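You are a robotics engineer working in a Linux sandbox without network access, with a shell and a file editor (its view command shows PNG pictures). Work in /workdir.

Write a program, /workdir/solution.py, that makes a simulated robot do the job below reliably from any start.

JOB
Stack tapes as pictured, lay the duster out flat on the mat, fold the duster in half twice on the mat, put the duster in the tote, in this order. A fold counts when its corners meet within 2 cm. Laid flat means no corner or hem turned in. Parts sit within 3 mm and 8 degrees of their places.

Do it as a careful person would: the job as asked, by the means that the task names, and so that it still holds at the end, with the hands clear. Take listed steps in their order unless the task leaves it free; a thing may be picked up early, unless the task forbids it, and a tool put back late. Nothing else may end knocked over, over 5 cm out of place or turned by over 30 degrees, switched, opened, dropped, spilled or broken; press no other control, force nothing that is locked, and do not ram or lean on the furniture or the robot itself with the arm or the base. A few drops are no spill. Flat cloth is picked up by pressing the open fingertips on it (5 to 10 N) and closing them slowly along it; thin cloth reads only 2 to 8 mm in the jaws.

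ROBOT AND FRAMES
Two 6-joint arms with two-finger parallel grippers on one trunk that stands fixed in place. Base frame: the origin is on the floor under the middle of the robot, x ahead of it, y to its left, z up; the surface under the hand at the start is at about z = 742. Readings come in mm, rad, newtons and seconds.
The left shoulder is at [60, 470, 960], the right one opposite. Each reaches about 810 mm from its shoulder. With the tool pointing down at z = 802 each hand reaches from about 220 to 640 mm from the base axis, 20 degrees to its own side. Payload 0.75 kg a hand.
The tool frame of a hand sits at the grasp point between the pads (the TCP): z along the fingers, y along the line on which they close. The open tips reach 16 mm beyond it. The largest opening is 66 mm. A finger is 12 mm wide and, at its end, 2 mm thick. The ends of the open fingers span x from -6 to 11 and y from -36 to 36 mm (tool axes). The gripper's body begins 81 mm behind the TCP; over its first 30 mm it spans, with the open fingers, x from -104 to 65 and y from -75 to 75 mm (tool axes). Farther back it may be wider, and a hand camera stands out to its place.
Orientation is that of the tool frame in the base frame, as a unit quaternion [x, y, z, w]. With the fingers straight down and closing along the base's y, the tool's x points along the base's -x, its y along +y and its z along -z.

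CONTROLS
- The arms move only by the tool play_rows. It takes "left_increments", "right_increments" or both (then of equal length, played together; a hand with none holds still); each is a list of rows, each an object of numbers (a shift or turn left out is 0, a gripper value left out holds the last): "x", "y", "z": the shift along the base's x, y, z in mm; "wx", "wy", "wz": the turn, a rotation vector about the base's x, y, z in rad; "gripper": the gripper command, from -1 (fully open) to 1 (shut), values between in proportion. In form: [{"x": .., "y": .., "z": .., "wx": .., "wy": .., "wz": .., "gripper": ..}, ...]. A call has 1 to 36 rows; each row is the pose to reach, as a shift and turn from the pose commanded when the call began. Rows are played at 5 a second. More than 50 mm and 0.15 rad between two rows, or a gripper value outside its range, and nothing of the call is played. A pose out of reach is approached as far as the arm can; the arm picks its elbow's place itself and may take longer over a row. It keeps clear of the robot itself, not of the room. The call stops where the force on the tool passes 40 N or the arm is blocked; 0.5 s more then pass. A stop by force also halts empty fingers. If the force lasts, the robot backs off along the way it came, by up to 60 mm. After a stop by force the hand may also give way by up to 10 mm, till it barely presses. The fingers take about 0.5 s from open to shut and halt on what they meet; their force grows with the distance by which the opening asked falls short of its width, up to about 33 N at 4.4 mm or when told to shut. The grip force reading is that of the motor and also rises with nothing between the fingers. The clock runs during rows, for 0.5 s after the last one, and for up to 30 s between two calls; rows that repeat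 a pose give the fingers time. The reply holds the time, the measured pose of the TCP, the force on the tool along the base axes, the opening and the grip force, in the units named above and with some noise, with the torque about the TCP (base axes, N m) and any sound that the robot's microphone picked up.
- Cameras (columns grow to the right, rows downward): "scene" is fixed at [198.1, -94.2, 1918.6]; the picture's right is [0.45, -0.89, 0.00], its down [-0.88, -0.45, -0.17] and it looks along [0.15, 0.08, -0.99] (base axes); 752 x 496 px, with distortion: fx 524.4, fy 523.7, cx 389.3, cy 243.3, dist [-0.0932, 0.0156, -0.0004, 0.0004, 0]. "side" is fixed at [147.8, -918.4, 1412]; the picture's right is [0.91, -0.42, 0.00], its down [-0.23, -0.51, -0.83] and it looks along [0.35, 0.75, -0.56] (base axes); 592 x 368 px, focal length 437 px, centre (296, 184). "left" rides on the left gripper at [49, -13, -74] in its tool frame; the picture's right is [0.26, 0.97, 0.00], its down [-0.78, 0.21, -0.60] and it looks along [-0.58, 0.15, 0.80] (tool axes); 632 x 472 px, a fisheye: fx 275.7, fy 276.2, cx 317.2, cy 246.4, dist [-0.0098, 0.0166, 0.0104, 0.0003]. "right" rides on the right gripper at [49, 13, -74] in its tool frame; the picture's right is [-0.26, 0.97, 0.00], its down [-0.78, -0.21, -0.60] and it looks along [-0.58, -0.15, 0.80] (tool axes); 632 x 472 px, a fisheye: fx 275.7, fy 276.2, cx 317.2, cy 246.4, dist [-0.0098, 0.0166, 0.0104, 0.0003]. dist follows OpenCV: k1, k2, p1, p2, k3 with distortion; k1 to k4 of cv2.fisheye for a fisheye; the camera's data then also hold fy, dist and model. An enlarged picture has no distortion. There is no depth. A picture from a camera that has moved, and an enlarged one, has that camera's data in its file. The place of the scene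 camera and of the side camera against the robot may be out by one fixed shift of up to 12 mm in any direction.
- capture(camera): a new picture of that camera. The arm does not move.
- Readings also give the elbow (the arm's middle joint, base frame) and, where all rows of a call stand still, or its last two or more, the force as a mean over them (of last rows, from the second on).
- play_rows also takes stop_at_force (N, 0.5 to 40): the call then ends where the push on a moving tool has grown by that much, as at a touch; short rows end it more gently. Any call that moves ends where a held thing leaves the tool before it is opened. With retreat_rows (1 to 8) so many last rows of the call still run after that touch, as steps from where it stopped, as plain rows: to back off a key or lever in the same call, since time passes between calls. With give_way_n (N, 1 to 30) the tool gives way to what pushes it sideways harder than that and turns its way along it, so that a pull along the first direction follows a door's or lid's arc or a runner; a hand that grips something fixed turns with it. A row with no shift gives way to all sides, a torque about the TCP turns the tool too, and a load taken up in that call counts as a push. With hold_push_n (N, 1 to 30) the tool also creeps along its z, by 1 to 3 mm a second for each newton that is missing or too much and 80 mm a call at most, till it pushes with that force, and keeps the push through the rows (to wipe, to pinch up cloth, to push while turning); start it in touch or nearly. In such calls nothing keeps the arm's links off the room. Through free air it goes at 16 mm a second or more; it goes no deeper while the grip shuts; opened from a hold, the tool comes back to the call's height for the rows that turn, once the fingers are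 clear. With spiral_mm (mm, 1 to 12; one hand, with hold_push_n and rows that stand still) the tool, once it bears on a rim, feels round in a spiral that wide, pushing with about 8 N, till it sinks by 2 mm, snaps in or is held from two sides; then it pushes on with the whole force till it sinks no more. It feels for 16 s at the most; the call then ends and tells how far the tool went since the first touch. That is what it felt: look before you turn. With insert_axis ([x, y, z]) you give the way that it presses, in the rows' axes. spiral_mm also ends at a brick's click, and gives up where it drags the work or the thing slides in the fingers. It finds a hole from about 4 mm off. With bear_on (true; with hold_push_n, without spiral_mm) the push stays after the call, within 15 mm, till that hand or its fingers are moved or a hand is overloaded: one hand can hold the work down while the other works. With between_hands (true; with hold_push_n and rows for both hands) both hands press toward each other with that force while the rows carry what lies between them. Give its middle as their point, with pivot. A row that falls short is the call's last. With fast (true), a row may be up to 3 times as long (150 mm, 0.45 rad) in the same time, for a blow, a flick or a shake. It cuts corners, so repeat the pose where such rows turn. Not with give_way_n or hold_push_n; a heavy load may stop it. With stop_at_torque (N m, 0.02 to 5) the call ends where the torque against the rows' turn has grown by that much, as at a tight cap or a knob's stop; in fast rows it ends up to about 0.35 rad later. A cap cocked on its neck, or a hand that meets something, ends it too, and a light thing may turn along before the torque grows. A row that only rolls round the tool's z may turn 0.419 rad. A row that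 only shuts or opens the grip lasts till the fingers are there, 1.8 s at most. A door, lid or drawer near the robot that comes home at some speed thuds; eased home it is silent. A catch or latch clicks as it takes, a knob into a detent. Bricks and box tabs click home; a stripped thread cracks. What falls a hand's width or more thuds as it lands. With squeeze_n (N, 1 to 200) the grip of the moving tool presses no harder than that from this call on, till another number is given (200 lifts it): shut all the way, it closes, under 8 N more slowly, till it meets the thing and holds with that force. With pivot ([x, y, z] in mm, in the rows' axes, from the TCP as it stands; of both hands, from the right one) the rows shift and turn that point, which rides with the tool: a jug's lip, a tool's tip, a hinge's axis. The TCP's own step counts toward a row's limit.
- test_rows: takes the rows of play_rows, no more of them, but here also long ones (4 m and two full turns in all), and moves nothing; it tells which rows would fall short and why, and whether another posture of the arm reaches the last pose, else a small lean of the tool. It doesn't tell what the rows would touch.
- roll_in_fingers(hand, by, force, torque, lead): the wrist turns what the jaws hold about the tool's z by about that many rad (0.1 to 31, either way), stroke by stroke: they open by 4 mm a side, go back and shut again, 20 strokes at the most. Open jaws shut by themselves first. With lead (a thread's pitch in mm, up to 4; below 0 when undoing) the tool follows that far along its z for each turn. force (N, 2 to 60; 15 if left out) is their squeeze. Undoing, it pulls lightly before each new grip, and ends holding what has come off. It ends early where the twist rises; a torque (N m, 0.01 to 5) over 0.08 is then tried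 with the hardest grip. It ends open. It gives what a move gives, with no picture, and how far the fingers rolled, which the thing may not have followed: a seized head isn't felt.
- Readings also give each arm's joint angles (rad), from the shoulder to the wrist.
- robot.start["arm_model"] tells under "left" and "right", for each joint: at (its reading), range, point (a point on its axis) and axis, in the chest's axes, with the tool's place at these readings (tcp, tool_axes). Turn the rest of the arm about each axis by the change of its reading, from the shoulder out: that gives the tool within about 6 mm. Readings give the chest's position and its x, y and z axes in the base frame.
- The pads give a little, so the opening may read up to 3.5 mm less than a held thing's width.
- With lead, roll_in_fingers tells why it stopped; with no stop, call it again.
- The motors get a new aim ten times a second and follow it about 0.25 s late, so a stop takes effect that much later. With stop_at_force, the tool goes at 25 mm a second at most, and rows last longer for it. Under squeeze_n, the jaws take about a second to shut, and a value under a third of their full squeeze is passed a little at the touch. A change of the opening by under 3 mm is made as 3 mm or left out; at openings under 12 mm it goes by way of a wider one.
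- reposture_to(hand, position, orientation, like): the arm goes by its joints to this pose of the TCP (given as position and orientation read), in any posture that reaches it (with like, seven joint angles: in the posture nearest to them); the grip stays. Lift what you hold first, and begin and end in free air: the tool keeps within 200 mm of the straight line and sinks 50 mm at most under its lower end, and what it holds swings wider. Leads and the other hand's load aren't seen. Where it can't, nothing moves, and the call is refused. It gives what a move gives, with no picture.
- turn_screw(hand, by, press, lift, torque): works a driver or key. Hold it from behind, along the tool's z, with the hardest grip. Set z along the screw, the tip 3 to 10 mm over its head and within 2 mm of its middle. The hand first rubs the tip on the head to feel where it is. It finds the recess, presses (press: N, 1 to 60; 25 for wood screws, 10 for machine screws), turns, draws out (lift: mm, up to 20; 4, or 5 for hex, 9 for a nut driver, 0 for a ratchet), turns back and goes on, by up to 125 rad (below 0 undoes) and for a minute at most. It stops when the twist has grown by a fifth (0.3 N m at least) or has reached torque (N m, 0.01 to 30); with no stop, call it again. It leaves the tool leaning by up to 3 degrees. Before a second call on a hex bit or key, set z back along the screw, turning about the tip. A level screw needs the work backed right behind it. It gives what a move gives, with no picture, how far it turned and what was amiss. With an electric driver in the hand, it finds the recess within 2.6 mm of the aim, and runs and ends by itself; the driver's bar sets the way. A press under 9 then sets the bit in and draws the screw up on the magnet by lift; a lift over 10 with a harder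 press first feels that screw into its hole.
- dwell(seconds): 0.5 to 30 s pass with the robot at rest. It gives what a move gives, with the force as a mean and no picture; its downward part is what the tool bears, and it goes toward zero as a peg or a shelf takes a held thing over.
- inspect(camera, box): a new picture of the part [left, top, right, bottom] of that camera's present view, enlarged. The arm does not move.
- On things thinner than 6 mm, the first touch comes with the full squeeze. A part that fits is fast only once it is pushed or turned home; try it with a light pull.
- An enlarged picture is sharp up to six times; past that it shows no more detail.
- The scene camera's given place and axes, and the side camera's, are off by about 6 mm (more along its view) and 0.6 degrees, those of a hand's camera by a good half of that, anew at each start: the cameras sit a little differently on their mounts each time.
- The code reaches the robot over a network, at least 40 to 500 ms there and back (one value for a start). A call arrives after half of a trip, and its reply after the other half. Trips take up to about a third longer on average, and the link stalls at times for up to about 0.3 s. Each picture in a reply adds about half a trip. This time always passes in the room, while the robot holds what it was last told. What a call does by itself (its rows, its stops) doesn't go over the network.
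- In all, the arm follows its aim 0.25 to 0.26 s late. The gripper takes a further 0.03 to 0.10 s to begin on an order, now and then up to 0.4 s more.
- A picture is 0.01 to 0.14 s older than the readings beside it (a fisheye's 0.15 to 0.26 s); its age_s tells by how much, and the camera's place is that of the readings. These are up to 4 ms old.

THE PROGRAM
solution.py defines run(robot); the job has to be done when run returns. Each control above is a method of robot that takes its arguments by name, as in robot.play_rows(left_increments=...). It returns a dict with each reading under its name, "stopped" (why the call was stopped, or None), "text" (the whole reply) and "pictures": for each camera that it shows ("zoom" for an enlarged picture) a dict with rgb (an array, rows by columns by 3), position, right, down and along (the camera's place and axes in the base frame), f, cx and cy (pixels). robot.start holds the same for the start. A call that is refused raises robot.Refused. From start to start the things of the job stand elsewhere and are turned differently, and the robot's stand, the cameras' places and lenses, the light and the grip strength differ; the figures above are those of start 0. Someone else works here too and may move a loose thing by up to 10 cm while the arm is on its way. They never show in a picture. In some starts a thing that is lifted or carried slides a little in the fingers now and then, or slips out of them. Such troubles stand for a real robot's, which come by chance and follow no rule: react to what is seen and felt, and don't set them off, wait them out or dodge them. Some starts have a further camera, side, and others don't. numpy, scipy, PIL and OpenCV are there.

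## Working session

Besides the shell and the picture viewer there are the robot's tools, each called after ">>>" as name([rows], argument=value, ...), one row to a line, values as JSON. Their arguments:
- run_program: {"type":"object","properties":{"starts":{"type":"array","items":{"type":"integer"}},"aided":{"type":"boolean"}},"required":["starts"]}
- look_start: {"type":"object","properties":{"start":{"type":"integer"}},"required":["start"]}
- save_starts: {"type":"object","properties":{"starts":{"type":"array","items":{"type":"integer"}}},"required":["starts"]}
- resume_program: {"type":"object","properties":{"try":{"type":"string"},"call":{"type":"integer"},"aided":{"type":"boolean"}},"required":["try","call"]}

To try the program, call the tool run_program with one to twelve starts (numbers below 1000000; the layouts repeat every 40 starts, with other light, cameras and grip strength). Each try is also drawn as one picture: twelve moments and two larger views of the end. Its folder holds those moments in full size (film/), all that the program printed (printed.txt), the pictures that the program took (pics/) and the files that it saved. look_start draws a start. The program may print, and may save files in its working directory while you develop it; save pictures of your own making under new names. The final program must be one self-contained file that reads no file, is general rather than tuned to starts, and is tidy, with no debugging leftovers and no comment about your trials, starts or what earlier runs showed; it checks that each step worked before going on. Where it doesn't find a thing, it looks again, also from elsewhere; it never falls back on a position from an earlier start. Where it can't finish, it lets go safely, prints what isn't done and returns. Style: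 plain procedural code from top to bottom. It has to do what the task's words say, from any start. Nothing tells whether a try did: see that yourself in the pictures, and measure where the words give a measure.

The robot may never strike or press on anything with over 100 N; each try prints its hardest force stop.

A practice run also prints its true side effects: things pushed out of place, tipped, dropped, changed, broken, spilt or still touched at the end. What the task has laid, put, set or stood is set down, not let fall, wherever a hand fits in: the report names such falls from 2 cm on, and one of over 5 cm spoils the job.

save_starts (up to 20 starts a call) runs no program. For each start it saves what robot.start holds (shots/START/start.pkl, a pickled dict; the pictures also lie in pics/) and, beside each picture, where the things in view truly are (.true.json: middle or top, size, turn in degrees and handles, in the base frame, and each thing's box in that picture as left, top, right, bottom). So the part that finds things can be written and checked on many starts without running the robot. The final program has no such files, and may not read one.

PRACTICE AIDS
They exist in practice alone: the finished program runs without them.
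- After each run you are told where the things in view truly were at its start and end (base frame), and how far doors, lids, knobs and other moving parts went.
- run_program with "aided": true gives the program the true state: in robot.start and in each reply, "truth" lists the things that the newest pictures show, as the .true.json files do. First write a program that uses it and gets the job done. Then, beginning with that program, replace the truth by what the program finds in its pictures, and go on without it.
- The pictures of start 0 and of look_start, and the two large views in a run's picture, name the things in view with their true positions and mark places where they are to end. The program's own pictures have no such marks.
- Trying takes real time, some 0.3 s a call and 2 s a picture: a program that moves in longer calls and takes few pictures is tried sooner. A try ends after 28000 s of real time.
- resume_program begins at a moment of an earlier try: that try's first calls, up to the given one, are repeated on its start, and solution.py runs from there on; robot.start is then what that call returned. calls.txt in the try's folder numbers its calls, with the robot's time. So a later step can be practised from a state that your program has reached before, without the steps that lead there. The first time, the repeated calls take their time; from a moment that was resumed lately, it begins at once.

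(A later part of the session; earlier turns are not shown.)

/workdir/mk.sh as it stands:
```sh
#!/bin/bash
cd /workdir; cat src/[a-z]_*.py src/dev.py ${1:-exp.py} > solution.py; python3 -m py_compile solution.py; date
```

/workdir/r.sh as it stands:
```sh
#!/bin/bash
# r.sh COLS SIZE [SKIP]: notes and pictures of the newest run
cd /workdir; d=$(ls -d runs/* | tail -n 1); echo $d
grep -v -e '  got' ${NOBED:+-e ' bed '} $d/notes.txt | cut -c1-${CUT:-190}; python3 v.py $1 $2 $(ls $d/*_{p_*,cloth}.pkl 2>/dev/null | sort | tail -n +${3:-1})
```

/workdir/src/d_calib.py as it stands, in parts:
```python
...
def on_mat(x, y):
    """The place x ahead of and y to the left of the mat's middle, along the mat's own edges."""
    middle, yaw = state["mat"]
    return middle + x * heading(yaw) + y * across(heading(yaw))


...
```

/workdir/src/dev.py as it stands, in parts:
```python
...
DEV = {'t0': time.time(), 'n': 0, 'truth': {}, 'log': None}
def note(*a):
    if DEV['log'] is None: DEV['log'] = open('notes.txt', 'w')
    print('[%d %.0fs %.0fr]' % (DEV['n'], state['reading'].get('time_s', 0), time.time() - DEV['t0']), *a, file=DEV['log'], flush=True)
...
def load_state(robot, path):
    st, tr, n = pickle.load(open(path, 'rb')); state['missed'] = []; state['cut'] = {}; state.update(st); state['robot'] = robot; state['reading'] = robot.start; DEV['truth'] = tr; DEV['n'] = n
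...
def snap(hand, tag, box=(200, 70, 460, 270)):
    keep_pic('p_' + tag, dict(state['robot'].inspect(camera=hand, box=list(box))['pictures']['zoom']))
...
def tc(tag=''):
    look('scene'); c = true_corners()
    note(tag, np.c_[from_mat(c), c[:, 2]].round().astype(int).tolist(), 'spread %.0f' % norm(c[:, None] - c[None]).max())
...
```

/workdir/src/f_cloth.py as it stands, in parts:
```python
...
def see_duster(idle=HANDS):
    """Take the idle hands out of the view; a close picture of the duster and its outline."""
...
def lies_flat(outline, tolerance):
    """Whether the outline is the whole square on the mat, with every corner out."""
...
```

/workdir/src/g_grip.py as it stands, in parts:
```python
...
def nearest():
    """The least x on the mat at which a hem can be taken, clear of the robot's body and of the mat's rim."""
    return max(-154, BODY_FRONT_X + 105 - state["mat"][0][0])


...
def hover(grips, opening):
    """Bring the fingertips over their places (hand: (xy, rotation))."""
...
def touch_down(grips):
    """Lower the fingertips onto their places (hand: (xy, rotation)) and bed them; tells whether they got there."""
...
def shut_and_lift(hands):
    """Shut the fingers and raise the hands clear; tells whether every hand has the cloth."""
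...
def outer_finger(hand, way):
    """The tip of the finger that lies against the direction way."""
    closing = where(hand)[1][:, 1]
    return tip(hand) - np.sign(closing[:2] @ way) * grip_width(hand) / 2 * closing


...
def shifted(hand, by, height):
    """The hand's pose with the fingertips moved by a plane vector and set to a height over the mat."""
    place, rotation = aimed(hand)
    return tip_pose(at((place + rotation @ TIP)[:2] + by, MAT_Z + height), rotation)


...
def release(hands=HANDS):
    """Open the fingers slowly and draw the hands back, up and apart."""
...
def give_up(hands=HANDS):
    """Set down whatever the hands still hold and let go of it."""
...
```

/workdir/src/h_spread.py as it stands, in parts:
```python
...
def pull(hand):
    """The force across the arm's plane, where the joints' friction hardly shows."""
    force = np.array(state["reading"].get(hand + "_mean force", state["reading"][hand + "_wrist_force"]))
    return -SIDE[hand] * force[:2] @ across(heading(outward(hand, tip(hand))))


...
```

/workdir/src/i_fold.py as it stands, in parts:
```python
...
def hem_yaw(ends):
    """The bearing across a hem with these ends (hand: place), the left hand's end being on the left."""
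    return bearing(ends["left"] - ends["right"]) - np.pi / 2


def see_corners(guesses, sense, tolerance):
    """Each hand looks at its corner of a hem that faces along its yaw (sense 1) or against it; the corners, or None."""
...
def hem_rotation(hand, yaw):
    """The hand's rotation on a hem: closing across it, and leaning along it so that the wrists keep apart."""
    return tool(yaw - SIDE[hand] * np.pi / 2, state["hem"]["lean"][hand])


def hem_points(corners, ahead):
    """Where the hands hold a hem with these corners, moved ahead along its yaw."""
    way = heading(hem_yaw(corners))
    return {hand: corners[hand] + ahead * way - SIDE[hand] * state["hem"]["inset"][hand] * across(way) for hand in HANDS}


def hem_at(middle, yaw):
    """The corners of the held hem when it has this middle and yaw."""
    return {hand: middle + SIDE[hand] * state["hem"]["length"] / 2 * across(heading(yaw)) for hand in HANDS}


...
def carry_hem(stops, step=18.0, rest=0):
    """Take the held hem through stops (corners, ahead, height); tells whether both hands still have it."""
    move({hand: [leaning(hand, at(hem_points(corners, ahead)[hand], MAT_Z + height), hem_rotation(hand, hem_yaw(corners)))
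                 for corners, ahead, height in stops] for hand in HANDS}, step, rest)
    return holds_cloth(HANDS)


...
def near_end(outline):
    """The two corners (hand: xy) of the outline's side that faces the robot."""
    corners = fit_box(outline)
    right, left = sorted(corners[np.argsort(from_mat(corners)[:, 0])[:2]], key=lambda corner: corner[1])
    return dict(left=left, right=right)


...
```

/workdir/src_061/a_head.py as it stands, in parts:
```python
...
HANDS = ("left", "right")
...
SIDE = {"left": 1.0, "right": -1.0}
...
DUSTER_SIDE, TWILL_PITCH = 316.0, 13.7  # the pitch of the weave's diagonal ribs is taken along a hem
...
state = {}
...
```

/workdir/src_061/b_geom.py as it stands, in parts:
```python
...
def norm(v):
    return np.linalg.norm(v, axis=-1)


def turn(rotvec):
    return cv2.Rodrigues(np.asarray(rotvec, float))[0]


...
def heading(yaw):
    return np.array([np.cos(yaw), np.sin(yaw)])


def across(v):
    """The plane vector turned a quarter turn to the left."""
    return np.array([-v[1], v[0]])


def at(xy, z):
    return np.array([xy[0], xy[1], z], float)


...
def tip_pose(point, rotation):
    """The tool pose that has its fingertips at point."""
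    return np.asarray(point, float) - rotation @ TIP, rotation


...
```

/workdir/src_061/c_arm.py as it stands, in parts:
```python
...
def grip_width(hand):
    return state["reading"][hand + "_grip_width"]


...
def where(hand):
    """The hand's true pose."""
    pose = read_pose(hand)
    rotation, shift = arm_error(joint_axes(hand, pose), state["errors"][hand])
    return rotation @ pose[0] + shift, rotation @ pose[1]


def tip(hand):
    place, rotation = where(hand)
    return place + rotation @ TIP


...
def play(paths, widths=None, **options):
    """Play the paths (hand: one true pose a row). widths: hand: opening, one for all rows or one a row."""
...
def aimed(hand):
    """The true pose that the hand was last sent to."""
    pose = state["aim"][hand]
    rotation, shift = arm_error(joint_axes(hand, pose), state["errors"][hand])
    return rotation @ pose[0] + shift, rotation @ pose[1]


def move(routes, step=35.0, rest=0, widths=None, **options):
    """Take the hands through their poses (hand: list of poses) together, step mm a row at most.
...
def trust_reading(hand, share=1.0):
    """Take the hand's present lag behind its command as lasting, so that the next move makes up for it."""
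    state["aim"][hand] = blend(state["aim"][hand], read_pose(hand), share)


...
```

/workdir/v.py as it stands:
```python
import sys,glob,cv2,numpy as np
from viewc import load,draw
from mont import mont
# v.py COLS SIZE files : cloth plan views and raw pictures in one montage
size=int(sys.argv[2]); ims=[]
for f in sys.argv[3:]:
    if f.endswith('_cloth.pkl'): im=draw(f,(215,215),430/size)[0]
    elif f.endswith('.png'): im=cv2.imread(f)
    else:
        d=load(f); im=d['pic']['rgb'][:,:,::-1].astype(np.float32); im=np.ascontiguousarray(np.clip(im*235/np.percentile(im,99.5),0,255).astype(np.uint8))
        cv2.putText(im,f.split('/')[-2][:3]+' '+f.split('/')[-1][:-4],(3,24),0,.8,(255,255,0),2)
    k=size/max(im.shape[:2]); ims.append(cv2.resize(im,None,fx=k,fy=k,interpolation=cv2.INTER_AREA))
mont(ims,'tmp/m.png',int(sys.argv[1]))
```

```bash
cd /workdir && NOBED=1 ./r.sh 6 260 2 | grep -v -e near -e lifted -e corner -e pressed -e swept
```

```text
runs/070_start3
[273 466s 2r] cloth open 1.01 1.0 [[-151, 154, 745], [-149, -162, 743], [165, -160, 743], [166, 147, 745]]
[273 466s 2r] VARI 10 10 36
[284 482s 19r] hold {'left': 9.6, 'right': 10.9} {'left': 11.0, 'right': 10.1}
[285 482s 20r] stopped: stopped in row 1 (left hand): the held thing left the tool; the commanded pose is now the measured one
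[290 498s 45r] hang [[218, 135, 1035], [218, -159, 1042], [210, -172, 788], [216, 129, 776]] spread 394
[290 498s 45r] pull -0.3630779462222891 -0.12922609878878305 288.6852538673894
[292 504s 55r] pull 0.024457414066558957 0.14076294231357303 299.1892498643199
[292 504s 55r] over left tip [359.2 168.9 784.7] lag [ 0.5 -0.5  1.9] [-0.1 -0.3  0.1] F [0.83, -0.87, 2.46] w 2.7 gf 4.4
[293 504s 56r] over right tip [ 359.3 -130.2  785.9] lag [0.4 0.1 2.4] [ 0.1 -0.1 -0. ] F [1.01, 1.36, 2.83] w 2.1 gf 32.5
[295 504s 58r] over [[-125, 144, 772], [-120, -172, 770], [157, -172, 743], [157, 135, 743]] spread 425
[297 508s 64r] down [[-105, 146, 744], [-104, -171, 745], [157, -172, 743], [157, 135, 743]] spread 412
[311 530s 87r] cloth open 0.99 0.99 [[-161, 142, 743], [-162, -169, 743], [155, -172, 743], [155, 136, 743]]
[311 530s 87r] flat? open 0.991 sides [311.6 319.2 310.5 314.9] gaps [ 1.5  2.8 10.4  0.7] stray 11.2 at [[-154.0, -171.0], [157.0, -174.0], [160.0, 145.0], [-151.0, 143.0]]
[311 530s 87r] VARI 12 10 30
[322 546s 102r] hold {'left': 9.0, 'right': 8.6} {'left': 12.7, 'right': 10.9}
[323 546s 105r] stopped: stopped in row 4 (right hand): the held thing left the tool; the commanded pose is now the measured one
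[326 560s 117r] GIVE UP {'left': 0.0, 'right': 1.3}
[335 578s 135r] cloth open 0.96 0.96 [[-162, 139, 743], [-169, -160, 743], [138, -182, 743], [152, 126, 743]]
[335 578s 135r] flat? open 0.962 sides [286.3 318.4 317.1 315.6] gaps [3.4 2.6 9.3 3.9] stray 23.3 at [[-146.0, -172.0], [140.0, -183.0], [156.0, 135.0], [-161.0, 143.0]]
[335 578s 135r] VARI 30 10 36
[338 583s 138r] GIVE UP {'left': 35.9, 'right': 35.9}
[344 595s 145r] cloth open 0.96 0.96 [[-162, 139, 743], [-169, -160, 743], [138, -182, 743], [152, 126, 743]]
[344 595s 145r] flat? open 0.962 sides [287.4 318.1 317.  315.5] gaps [3.5 2.7 8.9 4.1] stray 22.4 at [[-147.0, -172.0], [141.0, -183.0], [156.0, 135.0], [-161.0, 144.0]]
[344 595s 145r] VARI 40 10 36
[347 600s 149r] GIVE UP {'left': 35.9, 'right': 35.9}
[353 613s 155r] cloth open 0.96 0.96 [[-162, 139, 743], [-169, -160, 743], [138, -182, 743], [152, 126, 743]]
[353 613s 155r] flat? open 0.962 sides [287.4 318.1 317.  315.6] gaps [3.4 2.6 9.2 3.9] stray 22.2 at [[-147.0, -172.0], [140.0, -183.0], [156.0, 135.0], [-160.0, 144.0]]
```

View /workdir/tmp/m.png

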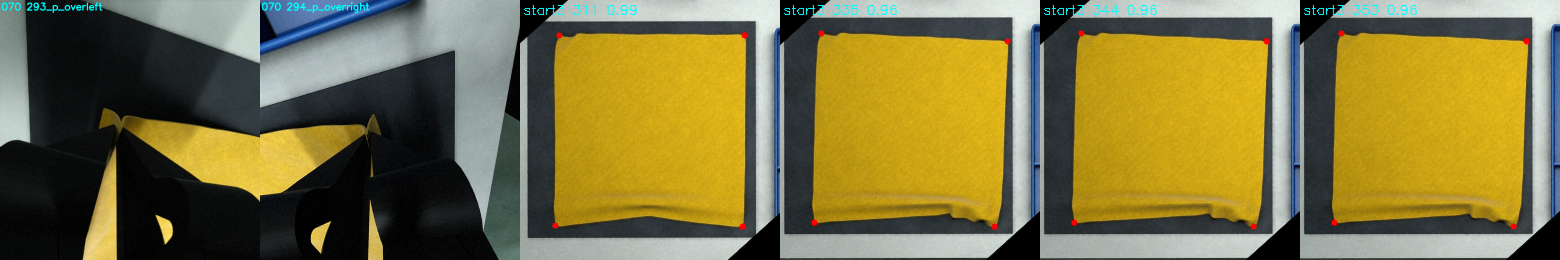

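```bash
cd /workdir && cat > exp.py <<'E'
def take_corners(corners, inset, outer, span):
    state["hem"] = dict(inset=dict(left=inset, right=inset), lean=dict(left=0.0, right=0.0), length=0)
    def grips():
        return {hand: (xy, hem_rotation(hand, hem_yaw(corners))) for hand, xy in hem_points(corners, span / 2 + outer).items()}
    corners = hover(grips(), span) and see_corners(corners, -1, 28)
    if not corners or not touch_down(grips()):
        return False
    way = heading(hem_yaw(corners))
    state["hem"]["inset"] = {hand: SIDE[hand] * (corners[hand] - tip(hand)[:2]) @ across(way) for hand in HANDS}
    state["hem"]["length"] = norm(corners["left"] - corners["right"]) + DEV['taut']
    note('hold', {h: round(float((tip(h)[:2] - corners[h]) @ way - span / 2), 1) for h in HANDS}, {h: round(float(state['hem']['inset'][h]), 1) for h in HANDS})
    openings = np.linspace(span - 4, 12, 5)
    for first in range(0, 5, 2):
        if play({hand: [aimed(hand)] * (5 - first) for hand in HANDS}, {hand: openings[first:] for hand in HANDS}):
            break
    return shut_and_lift(HANDS)

def draw_out(way, travel, apart):
    move({hand: [shifted(hand, 0, 3)] for hand in HANDS}, 6)
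    play({hand: [aimed(hand)] * 5 for hand in HANDS}, hold_push_n=4, insert_axis=[0, 0, -1])
    starts = {hand: (outer_finger(hand, way), where(hand)[1]) for hand in HANDS}
    trace = {hand: [] for hand in HANDS}
    for share, opening, wide in ((0.2, 16, 0), (0.45, 26, 0.3), (0.7, 32, 0.7), (0.9, 32, 1), (1, 32, 1)):
        paths = {}
        for hand in HANDS:
            start, rotation = starts[hand]
            rolled = turn(at(-0.12 * across(way), 0)) @ rotation
            finger = at(start[:2] - share * travel * way + SIDE[hand] * wide * apart * across(way), outer_finger(hand, way)[2])
            paths[hand] = [tip_pose(finger + np.sign(rolled[:2, 1] @ way) * opening / 2 * rolled[:, 1], rolled)] * 3
        play(paths, {hand: opening for hand in HANDS}, hold_push_n=4, insert_axis=[0, 0, -1])
        for hand in HANDS: d = outer_finger(hand, way) - starts[hand][0]; trace[hand].append('%.0f/%.0f' % (d[:2] @ way, d[:2] @ across(way)))
    note('drawn', trace)
    for hand in HANDS: snap(hand, 'drawn' + hand, (170, 90, 490, 330))
    move({hand: [shifted(hand, 0, 60)] for hand in HANDS}, 15)

def trial(o, inset, outer, span, apart):
    note('VARI', inset, outer, span, apart)
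    if not take_corners(near_end(o), inset, outer, span): return give_up()
    free = DUSTER_SIDE - outer - span; yaw = state['mat'][1]; side = np.clip(-state["mat"][0][1], -12, 12)
    end = nearest() + 50
    H = lambda x: hem_at(on_mat(x, side), yaw)
    carry_hem([(H(-90), 0, 150), (H(0), 0, free + 40), (H(205), 0, free + 40)], 30, 3)
    for hand in HANDS: trust_reading(hand, 0.5)
    carry_hem([(H(195), 0, free + 8), (H(100), 0, free - 25), (H(end), 0, 55)], 22)
    for hand in HANDS: trust_reading(hand, 0.6)
    carry_hem([(H(end - 12), 0, 38)], 12, 2)
    note('pull', pull('left'), pull('right'), norm(tip('left') - tip('right')), grip_width('left'), grip_width('right'))
    for hand in HANDS: trust_reading(hand, 0.6)
    carry_hem([(H(end - 6), 0, 22), (H(end + 20), 0, 3)], 8, 1)
    tc('down')
    draw_out(heading(yaw), 60, apart)
    release()

@guarded
def run(robot):
    load_state(robot, '/workdir/runs/067_start3/271_state.pkl')
    o = see_duster()[1]
    for DEV['taut'], *v in ((10, 10, 10, 38, 12), (10, 30, 10, 38, 12), (10, 18, 10, 38, 18)):
        trial(o, *v); o = see_duster()[1]; lies_flat(o, 12)
E
./mk.sh exp.py
```

```text
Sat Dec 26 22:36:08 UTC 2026
```

>>> resume_program(try="067_start3", call=271, aided=true)

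```text
start 3: the program ran to its end; ended at 559 s after 53 calls; force stops 0; side effects: none; picture: runs/071_start3/film.png
truly, at the start (base frame, mm): black tape roll middle [424.0, 278.0, 749.0], turned 124.0 degrees; red tape roll middle [339.0, 471.0, 749.0], turned -166.0 degrees; green tape roll middle [475.0, 504.0, 749.0], turned 110.0 degrees; yellow tape roll middle [316.0, 306.0, 749.0], turned 169.0 degrees; duster middle [578.0, 340.0, 758.0], its own corners [[629.0, 381.0, 741.0], [667.0, 300.0, 755.0], [513.0, 340.0, 741.0], [504.0, 439.0, 741.0]], 25% lying open; mat top [468.0, 32.0, 742.0], turned -90.0 degrees; tote top [513.0, -303.0, 744.0], turned -90.0 degrees; tote middle [468.0, -303.0, 782.0], turned -90.0 degrees
truly, at the end (base frame, mm): black tape roll middle [351.0, -304.0, 753.0], turned 63.0 degrees; red tape roll middle [353.0, -302.0, 772.0], turned 105.0 degrees; green tape roll middle [353.0, -303.0, 791.0], turned 16.0 degrees; yellow tape roll middle [352.0, -304.0, 810.0], turned 111.0 degrees; duster middle [465.0, 14.0, 745.0], its own corners [[350.0, 166.0, 743.0], [307.0, -148.0, 743.0], [624.0, -137.0, 743.0], [616.0, 173.0, 746.0]], 94% lying open; mat top [468.0, 32.0, 742.0], turned -90.0 degrees; tote top [513.0, -303.0, 744.0], turned -90.0 degrees; wire hank middle [345.0, -781.0, 753.0], turned 90.0 degrees; wire hank middle [433.0, -824.0, 753.0], turned 90.0 degrees; wire hank middle [331.0, -868.0, 753.0], turned 90.0 degrees; tote middle [468.0, -303.0, 782.0], turned -90.0 degrees; wire hank middle [438.0, -923.0, 753.0], turned 90.0 degrees
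```

```bash
cd /workdir && NOBED=1 ./r.sh 6 260 2 | grep -v -e near -e lifted -e corner -e pressed -e swept
```

```text
runs/071_start3
[273 466s 2r] cloth open 1.01 1.0 [[-151, 154, 745], [-149, -162, 743], [165, -160, 743], [166, 147, 745]]
[273 466s 2r] VARI 10 10 38 12
[284 481s 18r] hold {'left': 10.3, 'right': 10.1} {'left': 12.7, 'right': 9.9}
[290 499s 45r] pull 1.8446482889070919 1.4718679396455474 300.9474834418446 2.1 2.3
[292 502s 50r] down [[-108, 146, 744], [-107, -172, 745], [157, -167, 743], [154, 141, 746]] spread 410
[299 511s 64r] drawn {'left': ['-4/2', '-20/7', '-35/11', '-48/12', '-57/14'], 'right': ['-3/-2', '-19/-6', '-35/-11', '-52/-13', '-58/-13']}
[308 524s 74r] cloth open 0.94 0.94 [[-118, 134, 743], [-161, -180, 743], [156, -169, 743], [148, 141, 746]]
[308 524s 74r] flat? open 0.941 sides [323.7 329.  317.7 262.3] gaps [1.2 9.4 2.5 6.5] stray 23.4 at [[-110.0, 138.0], [-170.0, -180.0], [159.0, -170.0], [152.0, 147.0]]
[308 524s 74r] VARI 30 10 38 12
[310 529s 77r] GIVE UP {'left': 37.6, 'right': 38.0}
[316 542s 84r] cloth open 0.94 0.94 [[-118, 134, 743], [-161, -180, 743], [156, -169, 743], [148, 141, 746]]
[316 542s 84r] flat? open 0.941 sides [324.3 329.6 317.7 261.1] gaps [ 1.2 10.3  2.6  6.6] stray 24.7 at [[-109.0, 138.0], [-171.0, -181.0], [159.0, -170.0], [152.0, 148.0]]
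[316 542s 84r] VARI 18 10 38 18
[318 547s 87r] GIVE UP {'left': 37.6, 'right': 38.0}
[324 559s 93r] cloth open 0.94 0.94 [[-118, 134, 743], [-161, -180, 743], [156, -169, 743], [148, 141, 746]]
[324 559s 93r] flat? open 0.941 sides [324.2 329.5 317.7 261.5] gaps [0.8 9.9 2.4 6.6] stray 24.1 at [[-109.0, 138.0], [-171.0, -180.0], [159.0, -170.0], [152.0, 147.0]]
```

View /workdir/tmp/m.png

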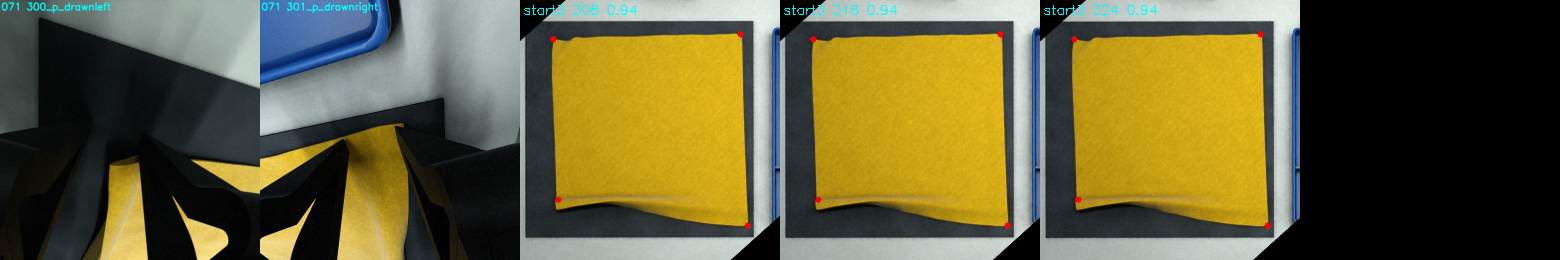

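```bash
cd /workdir && ls && wc -l src/*.py && cat mk.sh && cat full.py && cat src/dev.py
```

```text
__pycache__
an1.py
an2.py
an3.py
an4.py
an5.py
an6.py
chk.py
e2.py
exp.py
full.py
lib0.py
mk.sh
mont.py
pics
r.sh
runs
s.sh
seq.sh
shots
solution.py
src
src_046
src_061
start0
t1.py
t2.py
t3.py
t4.py
t5.py
t6.py
tmp
v.py
viewc.py
vis0.py
vp.py
   41 src/a_head.py
  173 src/b_geom.py
  215 src/c_arm.py
  186 src/d_calib.py
   95 src/dev.py
  350 src/e_tapes.py
  178 src/f_cloth.py
  256 src/g_grip.py
  205 src/h_spread.py
  248 src/i_fold.py
 1947 total
#!/bin/bash
cd /workdir; cat src/[a-z]_*.py src/dev.py ${1:-exp.py} > solution.py; python3 -m py_compile solution.py; date
@guarded
def run(robot):
    DEV['rng'] = rng = np.random.default_rng(int(abs(robot.start['left_position'][0]) * 10)); DEV['patpics'] = False
    begin(robot); calibrate(); cal_report()
    for level in range(4): stack_tape(level)
    DEV['steps'] = 26
    while time.time() - DEV['t0'] < 1900:
        o = lay_flat(); note_weave(o); tc('FLAT')
        below = fold_once(o)
        if not below: continue
        yaw = hem_yaw(below); state['rotations'] = {h: hem_rotation(h, yaw) for h in HANDS}
        o, misses = line_up(below, {h: yaw + SIDE[h] * 0.75 * np.pi for h in HANDS}, 'near', MAT_Z + 5)
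        ok = is_folded(o, DUSTER_SIDE); note('F1 ok', ok); tc('F1'); pairs()
        if not ok: continue
        DEV['sweep'], DEV['roll'] = int(rng.choice([44, 52])), float(rng.choice([0.08, 0.15])); note('SWEEP', DEV['sweep'], DEV['roll'])
        below = fold_again(o)
        if below is False: continue
        state['rotations'] = {'left': tool(-np.pi / 2)}
        o, misses = line_up({'left': below}, {'left': state['mat'][1] + np.pi / 4}, 'far', MAT_Z + 9)
        ok = is_folded(o, DUSTER_SIDE / 2); note('F2 ok', ok); tc('F2')
        if not ok: continue
        see_tote(); note('tote', put_in_tote(o)); o = see_duster()[1]; is_folded(o, DUSTER_SIDE / 2); top_corner(o, np.pi / 4, 'far', MAT_Z + 11); tc('END')
        if time.time() - DEV['t0'] < 1900: take_from_tote(o)
# ---------------------------------------------------------------- DEV ONLY
import time, pickle, sys, traceback, os
np.set_printoptions(suppress=True, linewidth=200, precision=1)
DEV = {'t0': time.time(), 'n': 0, 'truth': {}, 'log': None}
def note(*a):
    if DEV['log'] is None: DEV['log'] = open('notes.txt', 'w')
    print('[%d %.0fs %.0fr]' % (DEV['n'], state['reading'].get('time_s', 0), time.time() - DEV['t0']), *a, file=DEV['log'], flush=True)
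class Spy:
    def __init__(s, r): s.r = r; s.start = r.start; s.Refused = r.Refused
    def __getattr__(s, n):
        f = getattr(s.r, n)
        def g(**k):
            DEV['n'] += 1
            r = f(**k)
            for t in r.get('truth') or []:
                DEV['truth'][t['name'] + ('_box' if t['name'] == 'tote' and 'centre' in t else '')] = t
            if r.get('stopped'): note('stopped:', r['stopped'])
            extra = [l for l in r['text'].split('\n') if not l.startswith(('left_', 'right_', 'chest', 'time_s', 'taken', 'stopped')) and 'times; it' not in l and 'joints allow' not in l and 'stops so far' not in l]
            if extra: note('said:', ' | '.join(extra))
            return r
        return g
def show(hand, tag=''):
    r = state['reading']; p, R = where(hand); a = aimed(hand)
    note(tag, hand, 'tip', tip(hand), 'lag', p - a[0], np.degrees(turn_between(a[1], R)), 'F', r.get(hand + '_mean force', r[hand + '_wrist_force']), 'w', grip_width(hand), 'gf', r[hand + '_grip_force'])
def true_to_world(p):
    m = DEV['truth']['mat']; p = np.array(p, float)
    return at(on_mat(*(p[:2] - m['top'][:2])), p[2])
def true_corners():
    return np.array([true_to_world(p) for p in DEV['truth']['duster']['own_corners']])
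def keep(name, obj):
    pickle.dump(obj, open(name + '.pkl', 'wb'))
def keep_pic(name, pic, **k):
    q = {a: b for a, b in pic.items() if a != 'rgb'}; q['png'] = cv2.imencode('.png', pic['rgb'])[1]
    keep('%03d_%s' % (DEV['n'], name), dict(pic=q, truth=dict(DEV['truth']), mat=state.get('mat'), **k))
def keep_state(name='state'):
    st = {k: v for k, v in state.items() if k not in ('robot', 'reading', 'views', 'fingers')}
    st['views'] = {h: [{a: b for a, b in p.items() if a != 'rgb'} for p in state['views'][h]] for h in HANDS}
    st['fingers'] = {h: ({a: b for a, b in p.items() if a != 'rgb'}, e) for h, (p, e) in state['fingers'].items()}
    keep('%03d_%s' % (DEV['n'], name), (st, DEV['truth'], DEV['n']))
def load_state(robot, path):
    st, tr, n = pickle.load(open(path, 'rb')); state['missed'] = []; state['cut'] = {}; state.update(st); state['robot'] = robot; state['reading'] = robot.start; DEV['truth'] = tr; DEV['n'] = n
def cal_report():
    note('mat', state['mat'][0], np.degrees(state['mat'][1]), 'true', DEV['truth'].get('mat', {}).get('top'), 'scene', state['scene_pose'][0] - given_pose(state['scene'])[0], np.degrees(turn_between(given_pose(state['scene'])[1], state['scene_pose'][1])))
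    for h in HANDS:
        e = state['errors'][h]
        ms = [edge_misfit(p, p['edge'], hand_camera_pose(p, e)) for p in state['views'][h]]
        p, ed = state['fingers'][h]
        note(h, np.degrees(e[:9]), e[9:15], np.degrees(e[15:]), [(len(m), round(float(np.median(abs(m))), 2)) for m in ms], 'fing %.2f' % np.median(abs(edge_misfit(p, ed, mounted(camera_in_tool(p), e)))))


def guarded(f):
    def g(robot):
        try: f(Spy(robot))
        except Exception as e:
            note(traceback.format_exc()); print('EXC', repr(e), traceback.extract_tb(e.__traceback__)[-1][1:3])
    return g
def log_cloth(pic, outline):
    if 'duster' in DEV['truth']:
        keep_pic('cloth', pic, outline=outline, corners=true_corners(), tag=DEV.get('tag'))
        note('cloth open %.2f' % openness(outline), DEV['truth']['duster']['lies_open'], np.c_[from_mat(true_corners()), true_corners()[:, 2]].round().astype(int).tolist())
    else:
        keep_pic('cloth', pic, outline=outline, tag=DEV.get('tag')); note('cloth open %.2f' % openness(outline))
    keep_state()
def log_pinch(hand, grip):
    note('pinch', hand, from_mat(grip[0]), 'off', tip(hand) - at(grip[0], MAT_Z), 'lean %.2f' % norm(tilt_of(where(hand)[1])), 'w', grip_width(hand))
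def snap(hand, tag, box=(200, 70, 460, 270)):
    keep_pic('p_' + tag, dict(state['robot'].inspect(camera=hand, box=list(box))['pictures']['zoom']))
def named_corners(o):
    c = fit_box(o); m = from_mat(c) - from_mat(c).mean(0)
    return {k: c[np.argmax(m @ v)] for k, v in dict(nl=(-1, 1), nr=(-1, -1), fl=(1, 1), fr=(1, -1)).items()}
def probe(poses):
    args = {}
    for h, pose in poses.items():
        pose = as_read(h, pose); place, rot = state['aim'][h]
        args[h + '_increments'] = [dict(zip(("x", "y", "z", "wx", "wy", "wz"), np.r_[pose[0] - place, turn_between(rot, pose[1])].tolist()))]
    return state['robot'].r.test_rows(**args)['text'][:230].replace('\n', ' | ')
def short_end(o):
    c = fit_box(o); sides = [(c[k], c[k - 1]) for k in range(4) if norm(c[k] - c[k - 1]) < 230]
    a, b = min(sides, key=lambda s: s[0][0] + s[1][0])
    return dict(left=a, right=b) if a[1] > b[1] else dict(left=b, right=a)
def variant():
    p = '/workdir/tmp/variant'; k = int(open(p).read()); open(p, 'w').write(str(k + 1)); return k
def tc(tag=''):
    look('scene'); c = true_corners()
    note(tag, np.c_[from_mat(c), c[:, 2]].round().astype(int).tolist(), 'spread %.0f' % norm(c[:, None] - c[None]).max())
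def zoom_corners(tag):
    c = true_corners()
    done = []
    for p in c:
        if all(norm(p - q) > 60 for q in done):
            done.append(p); keep_pic('p_' + tag, look_closely(at(p, MAT_Z), 55), corners=c)
def pairs():
    c = true_corners(); m = np.c_[from_mat(c), c[:, 2]]
    k = min(([(0, 1), (3, 2)], [(0, 3), (1, 2)]), key=lambda ps: sum(norm(c[a] - c[b]) for a, b in ps))
    note('PAIRS', [((m[a] - m[b]).round().tolist(), round(float(norm(c[a] - c[b])))) for a, b in k], c[:, 2].tolist())
```

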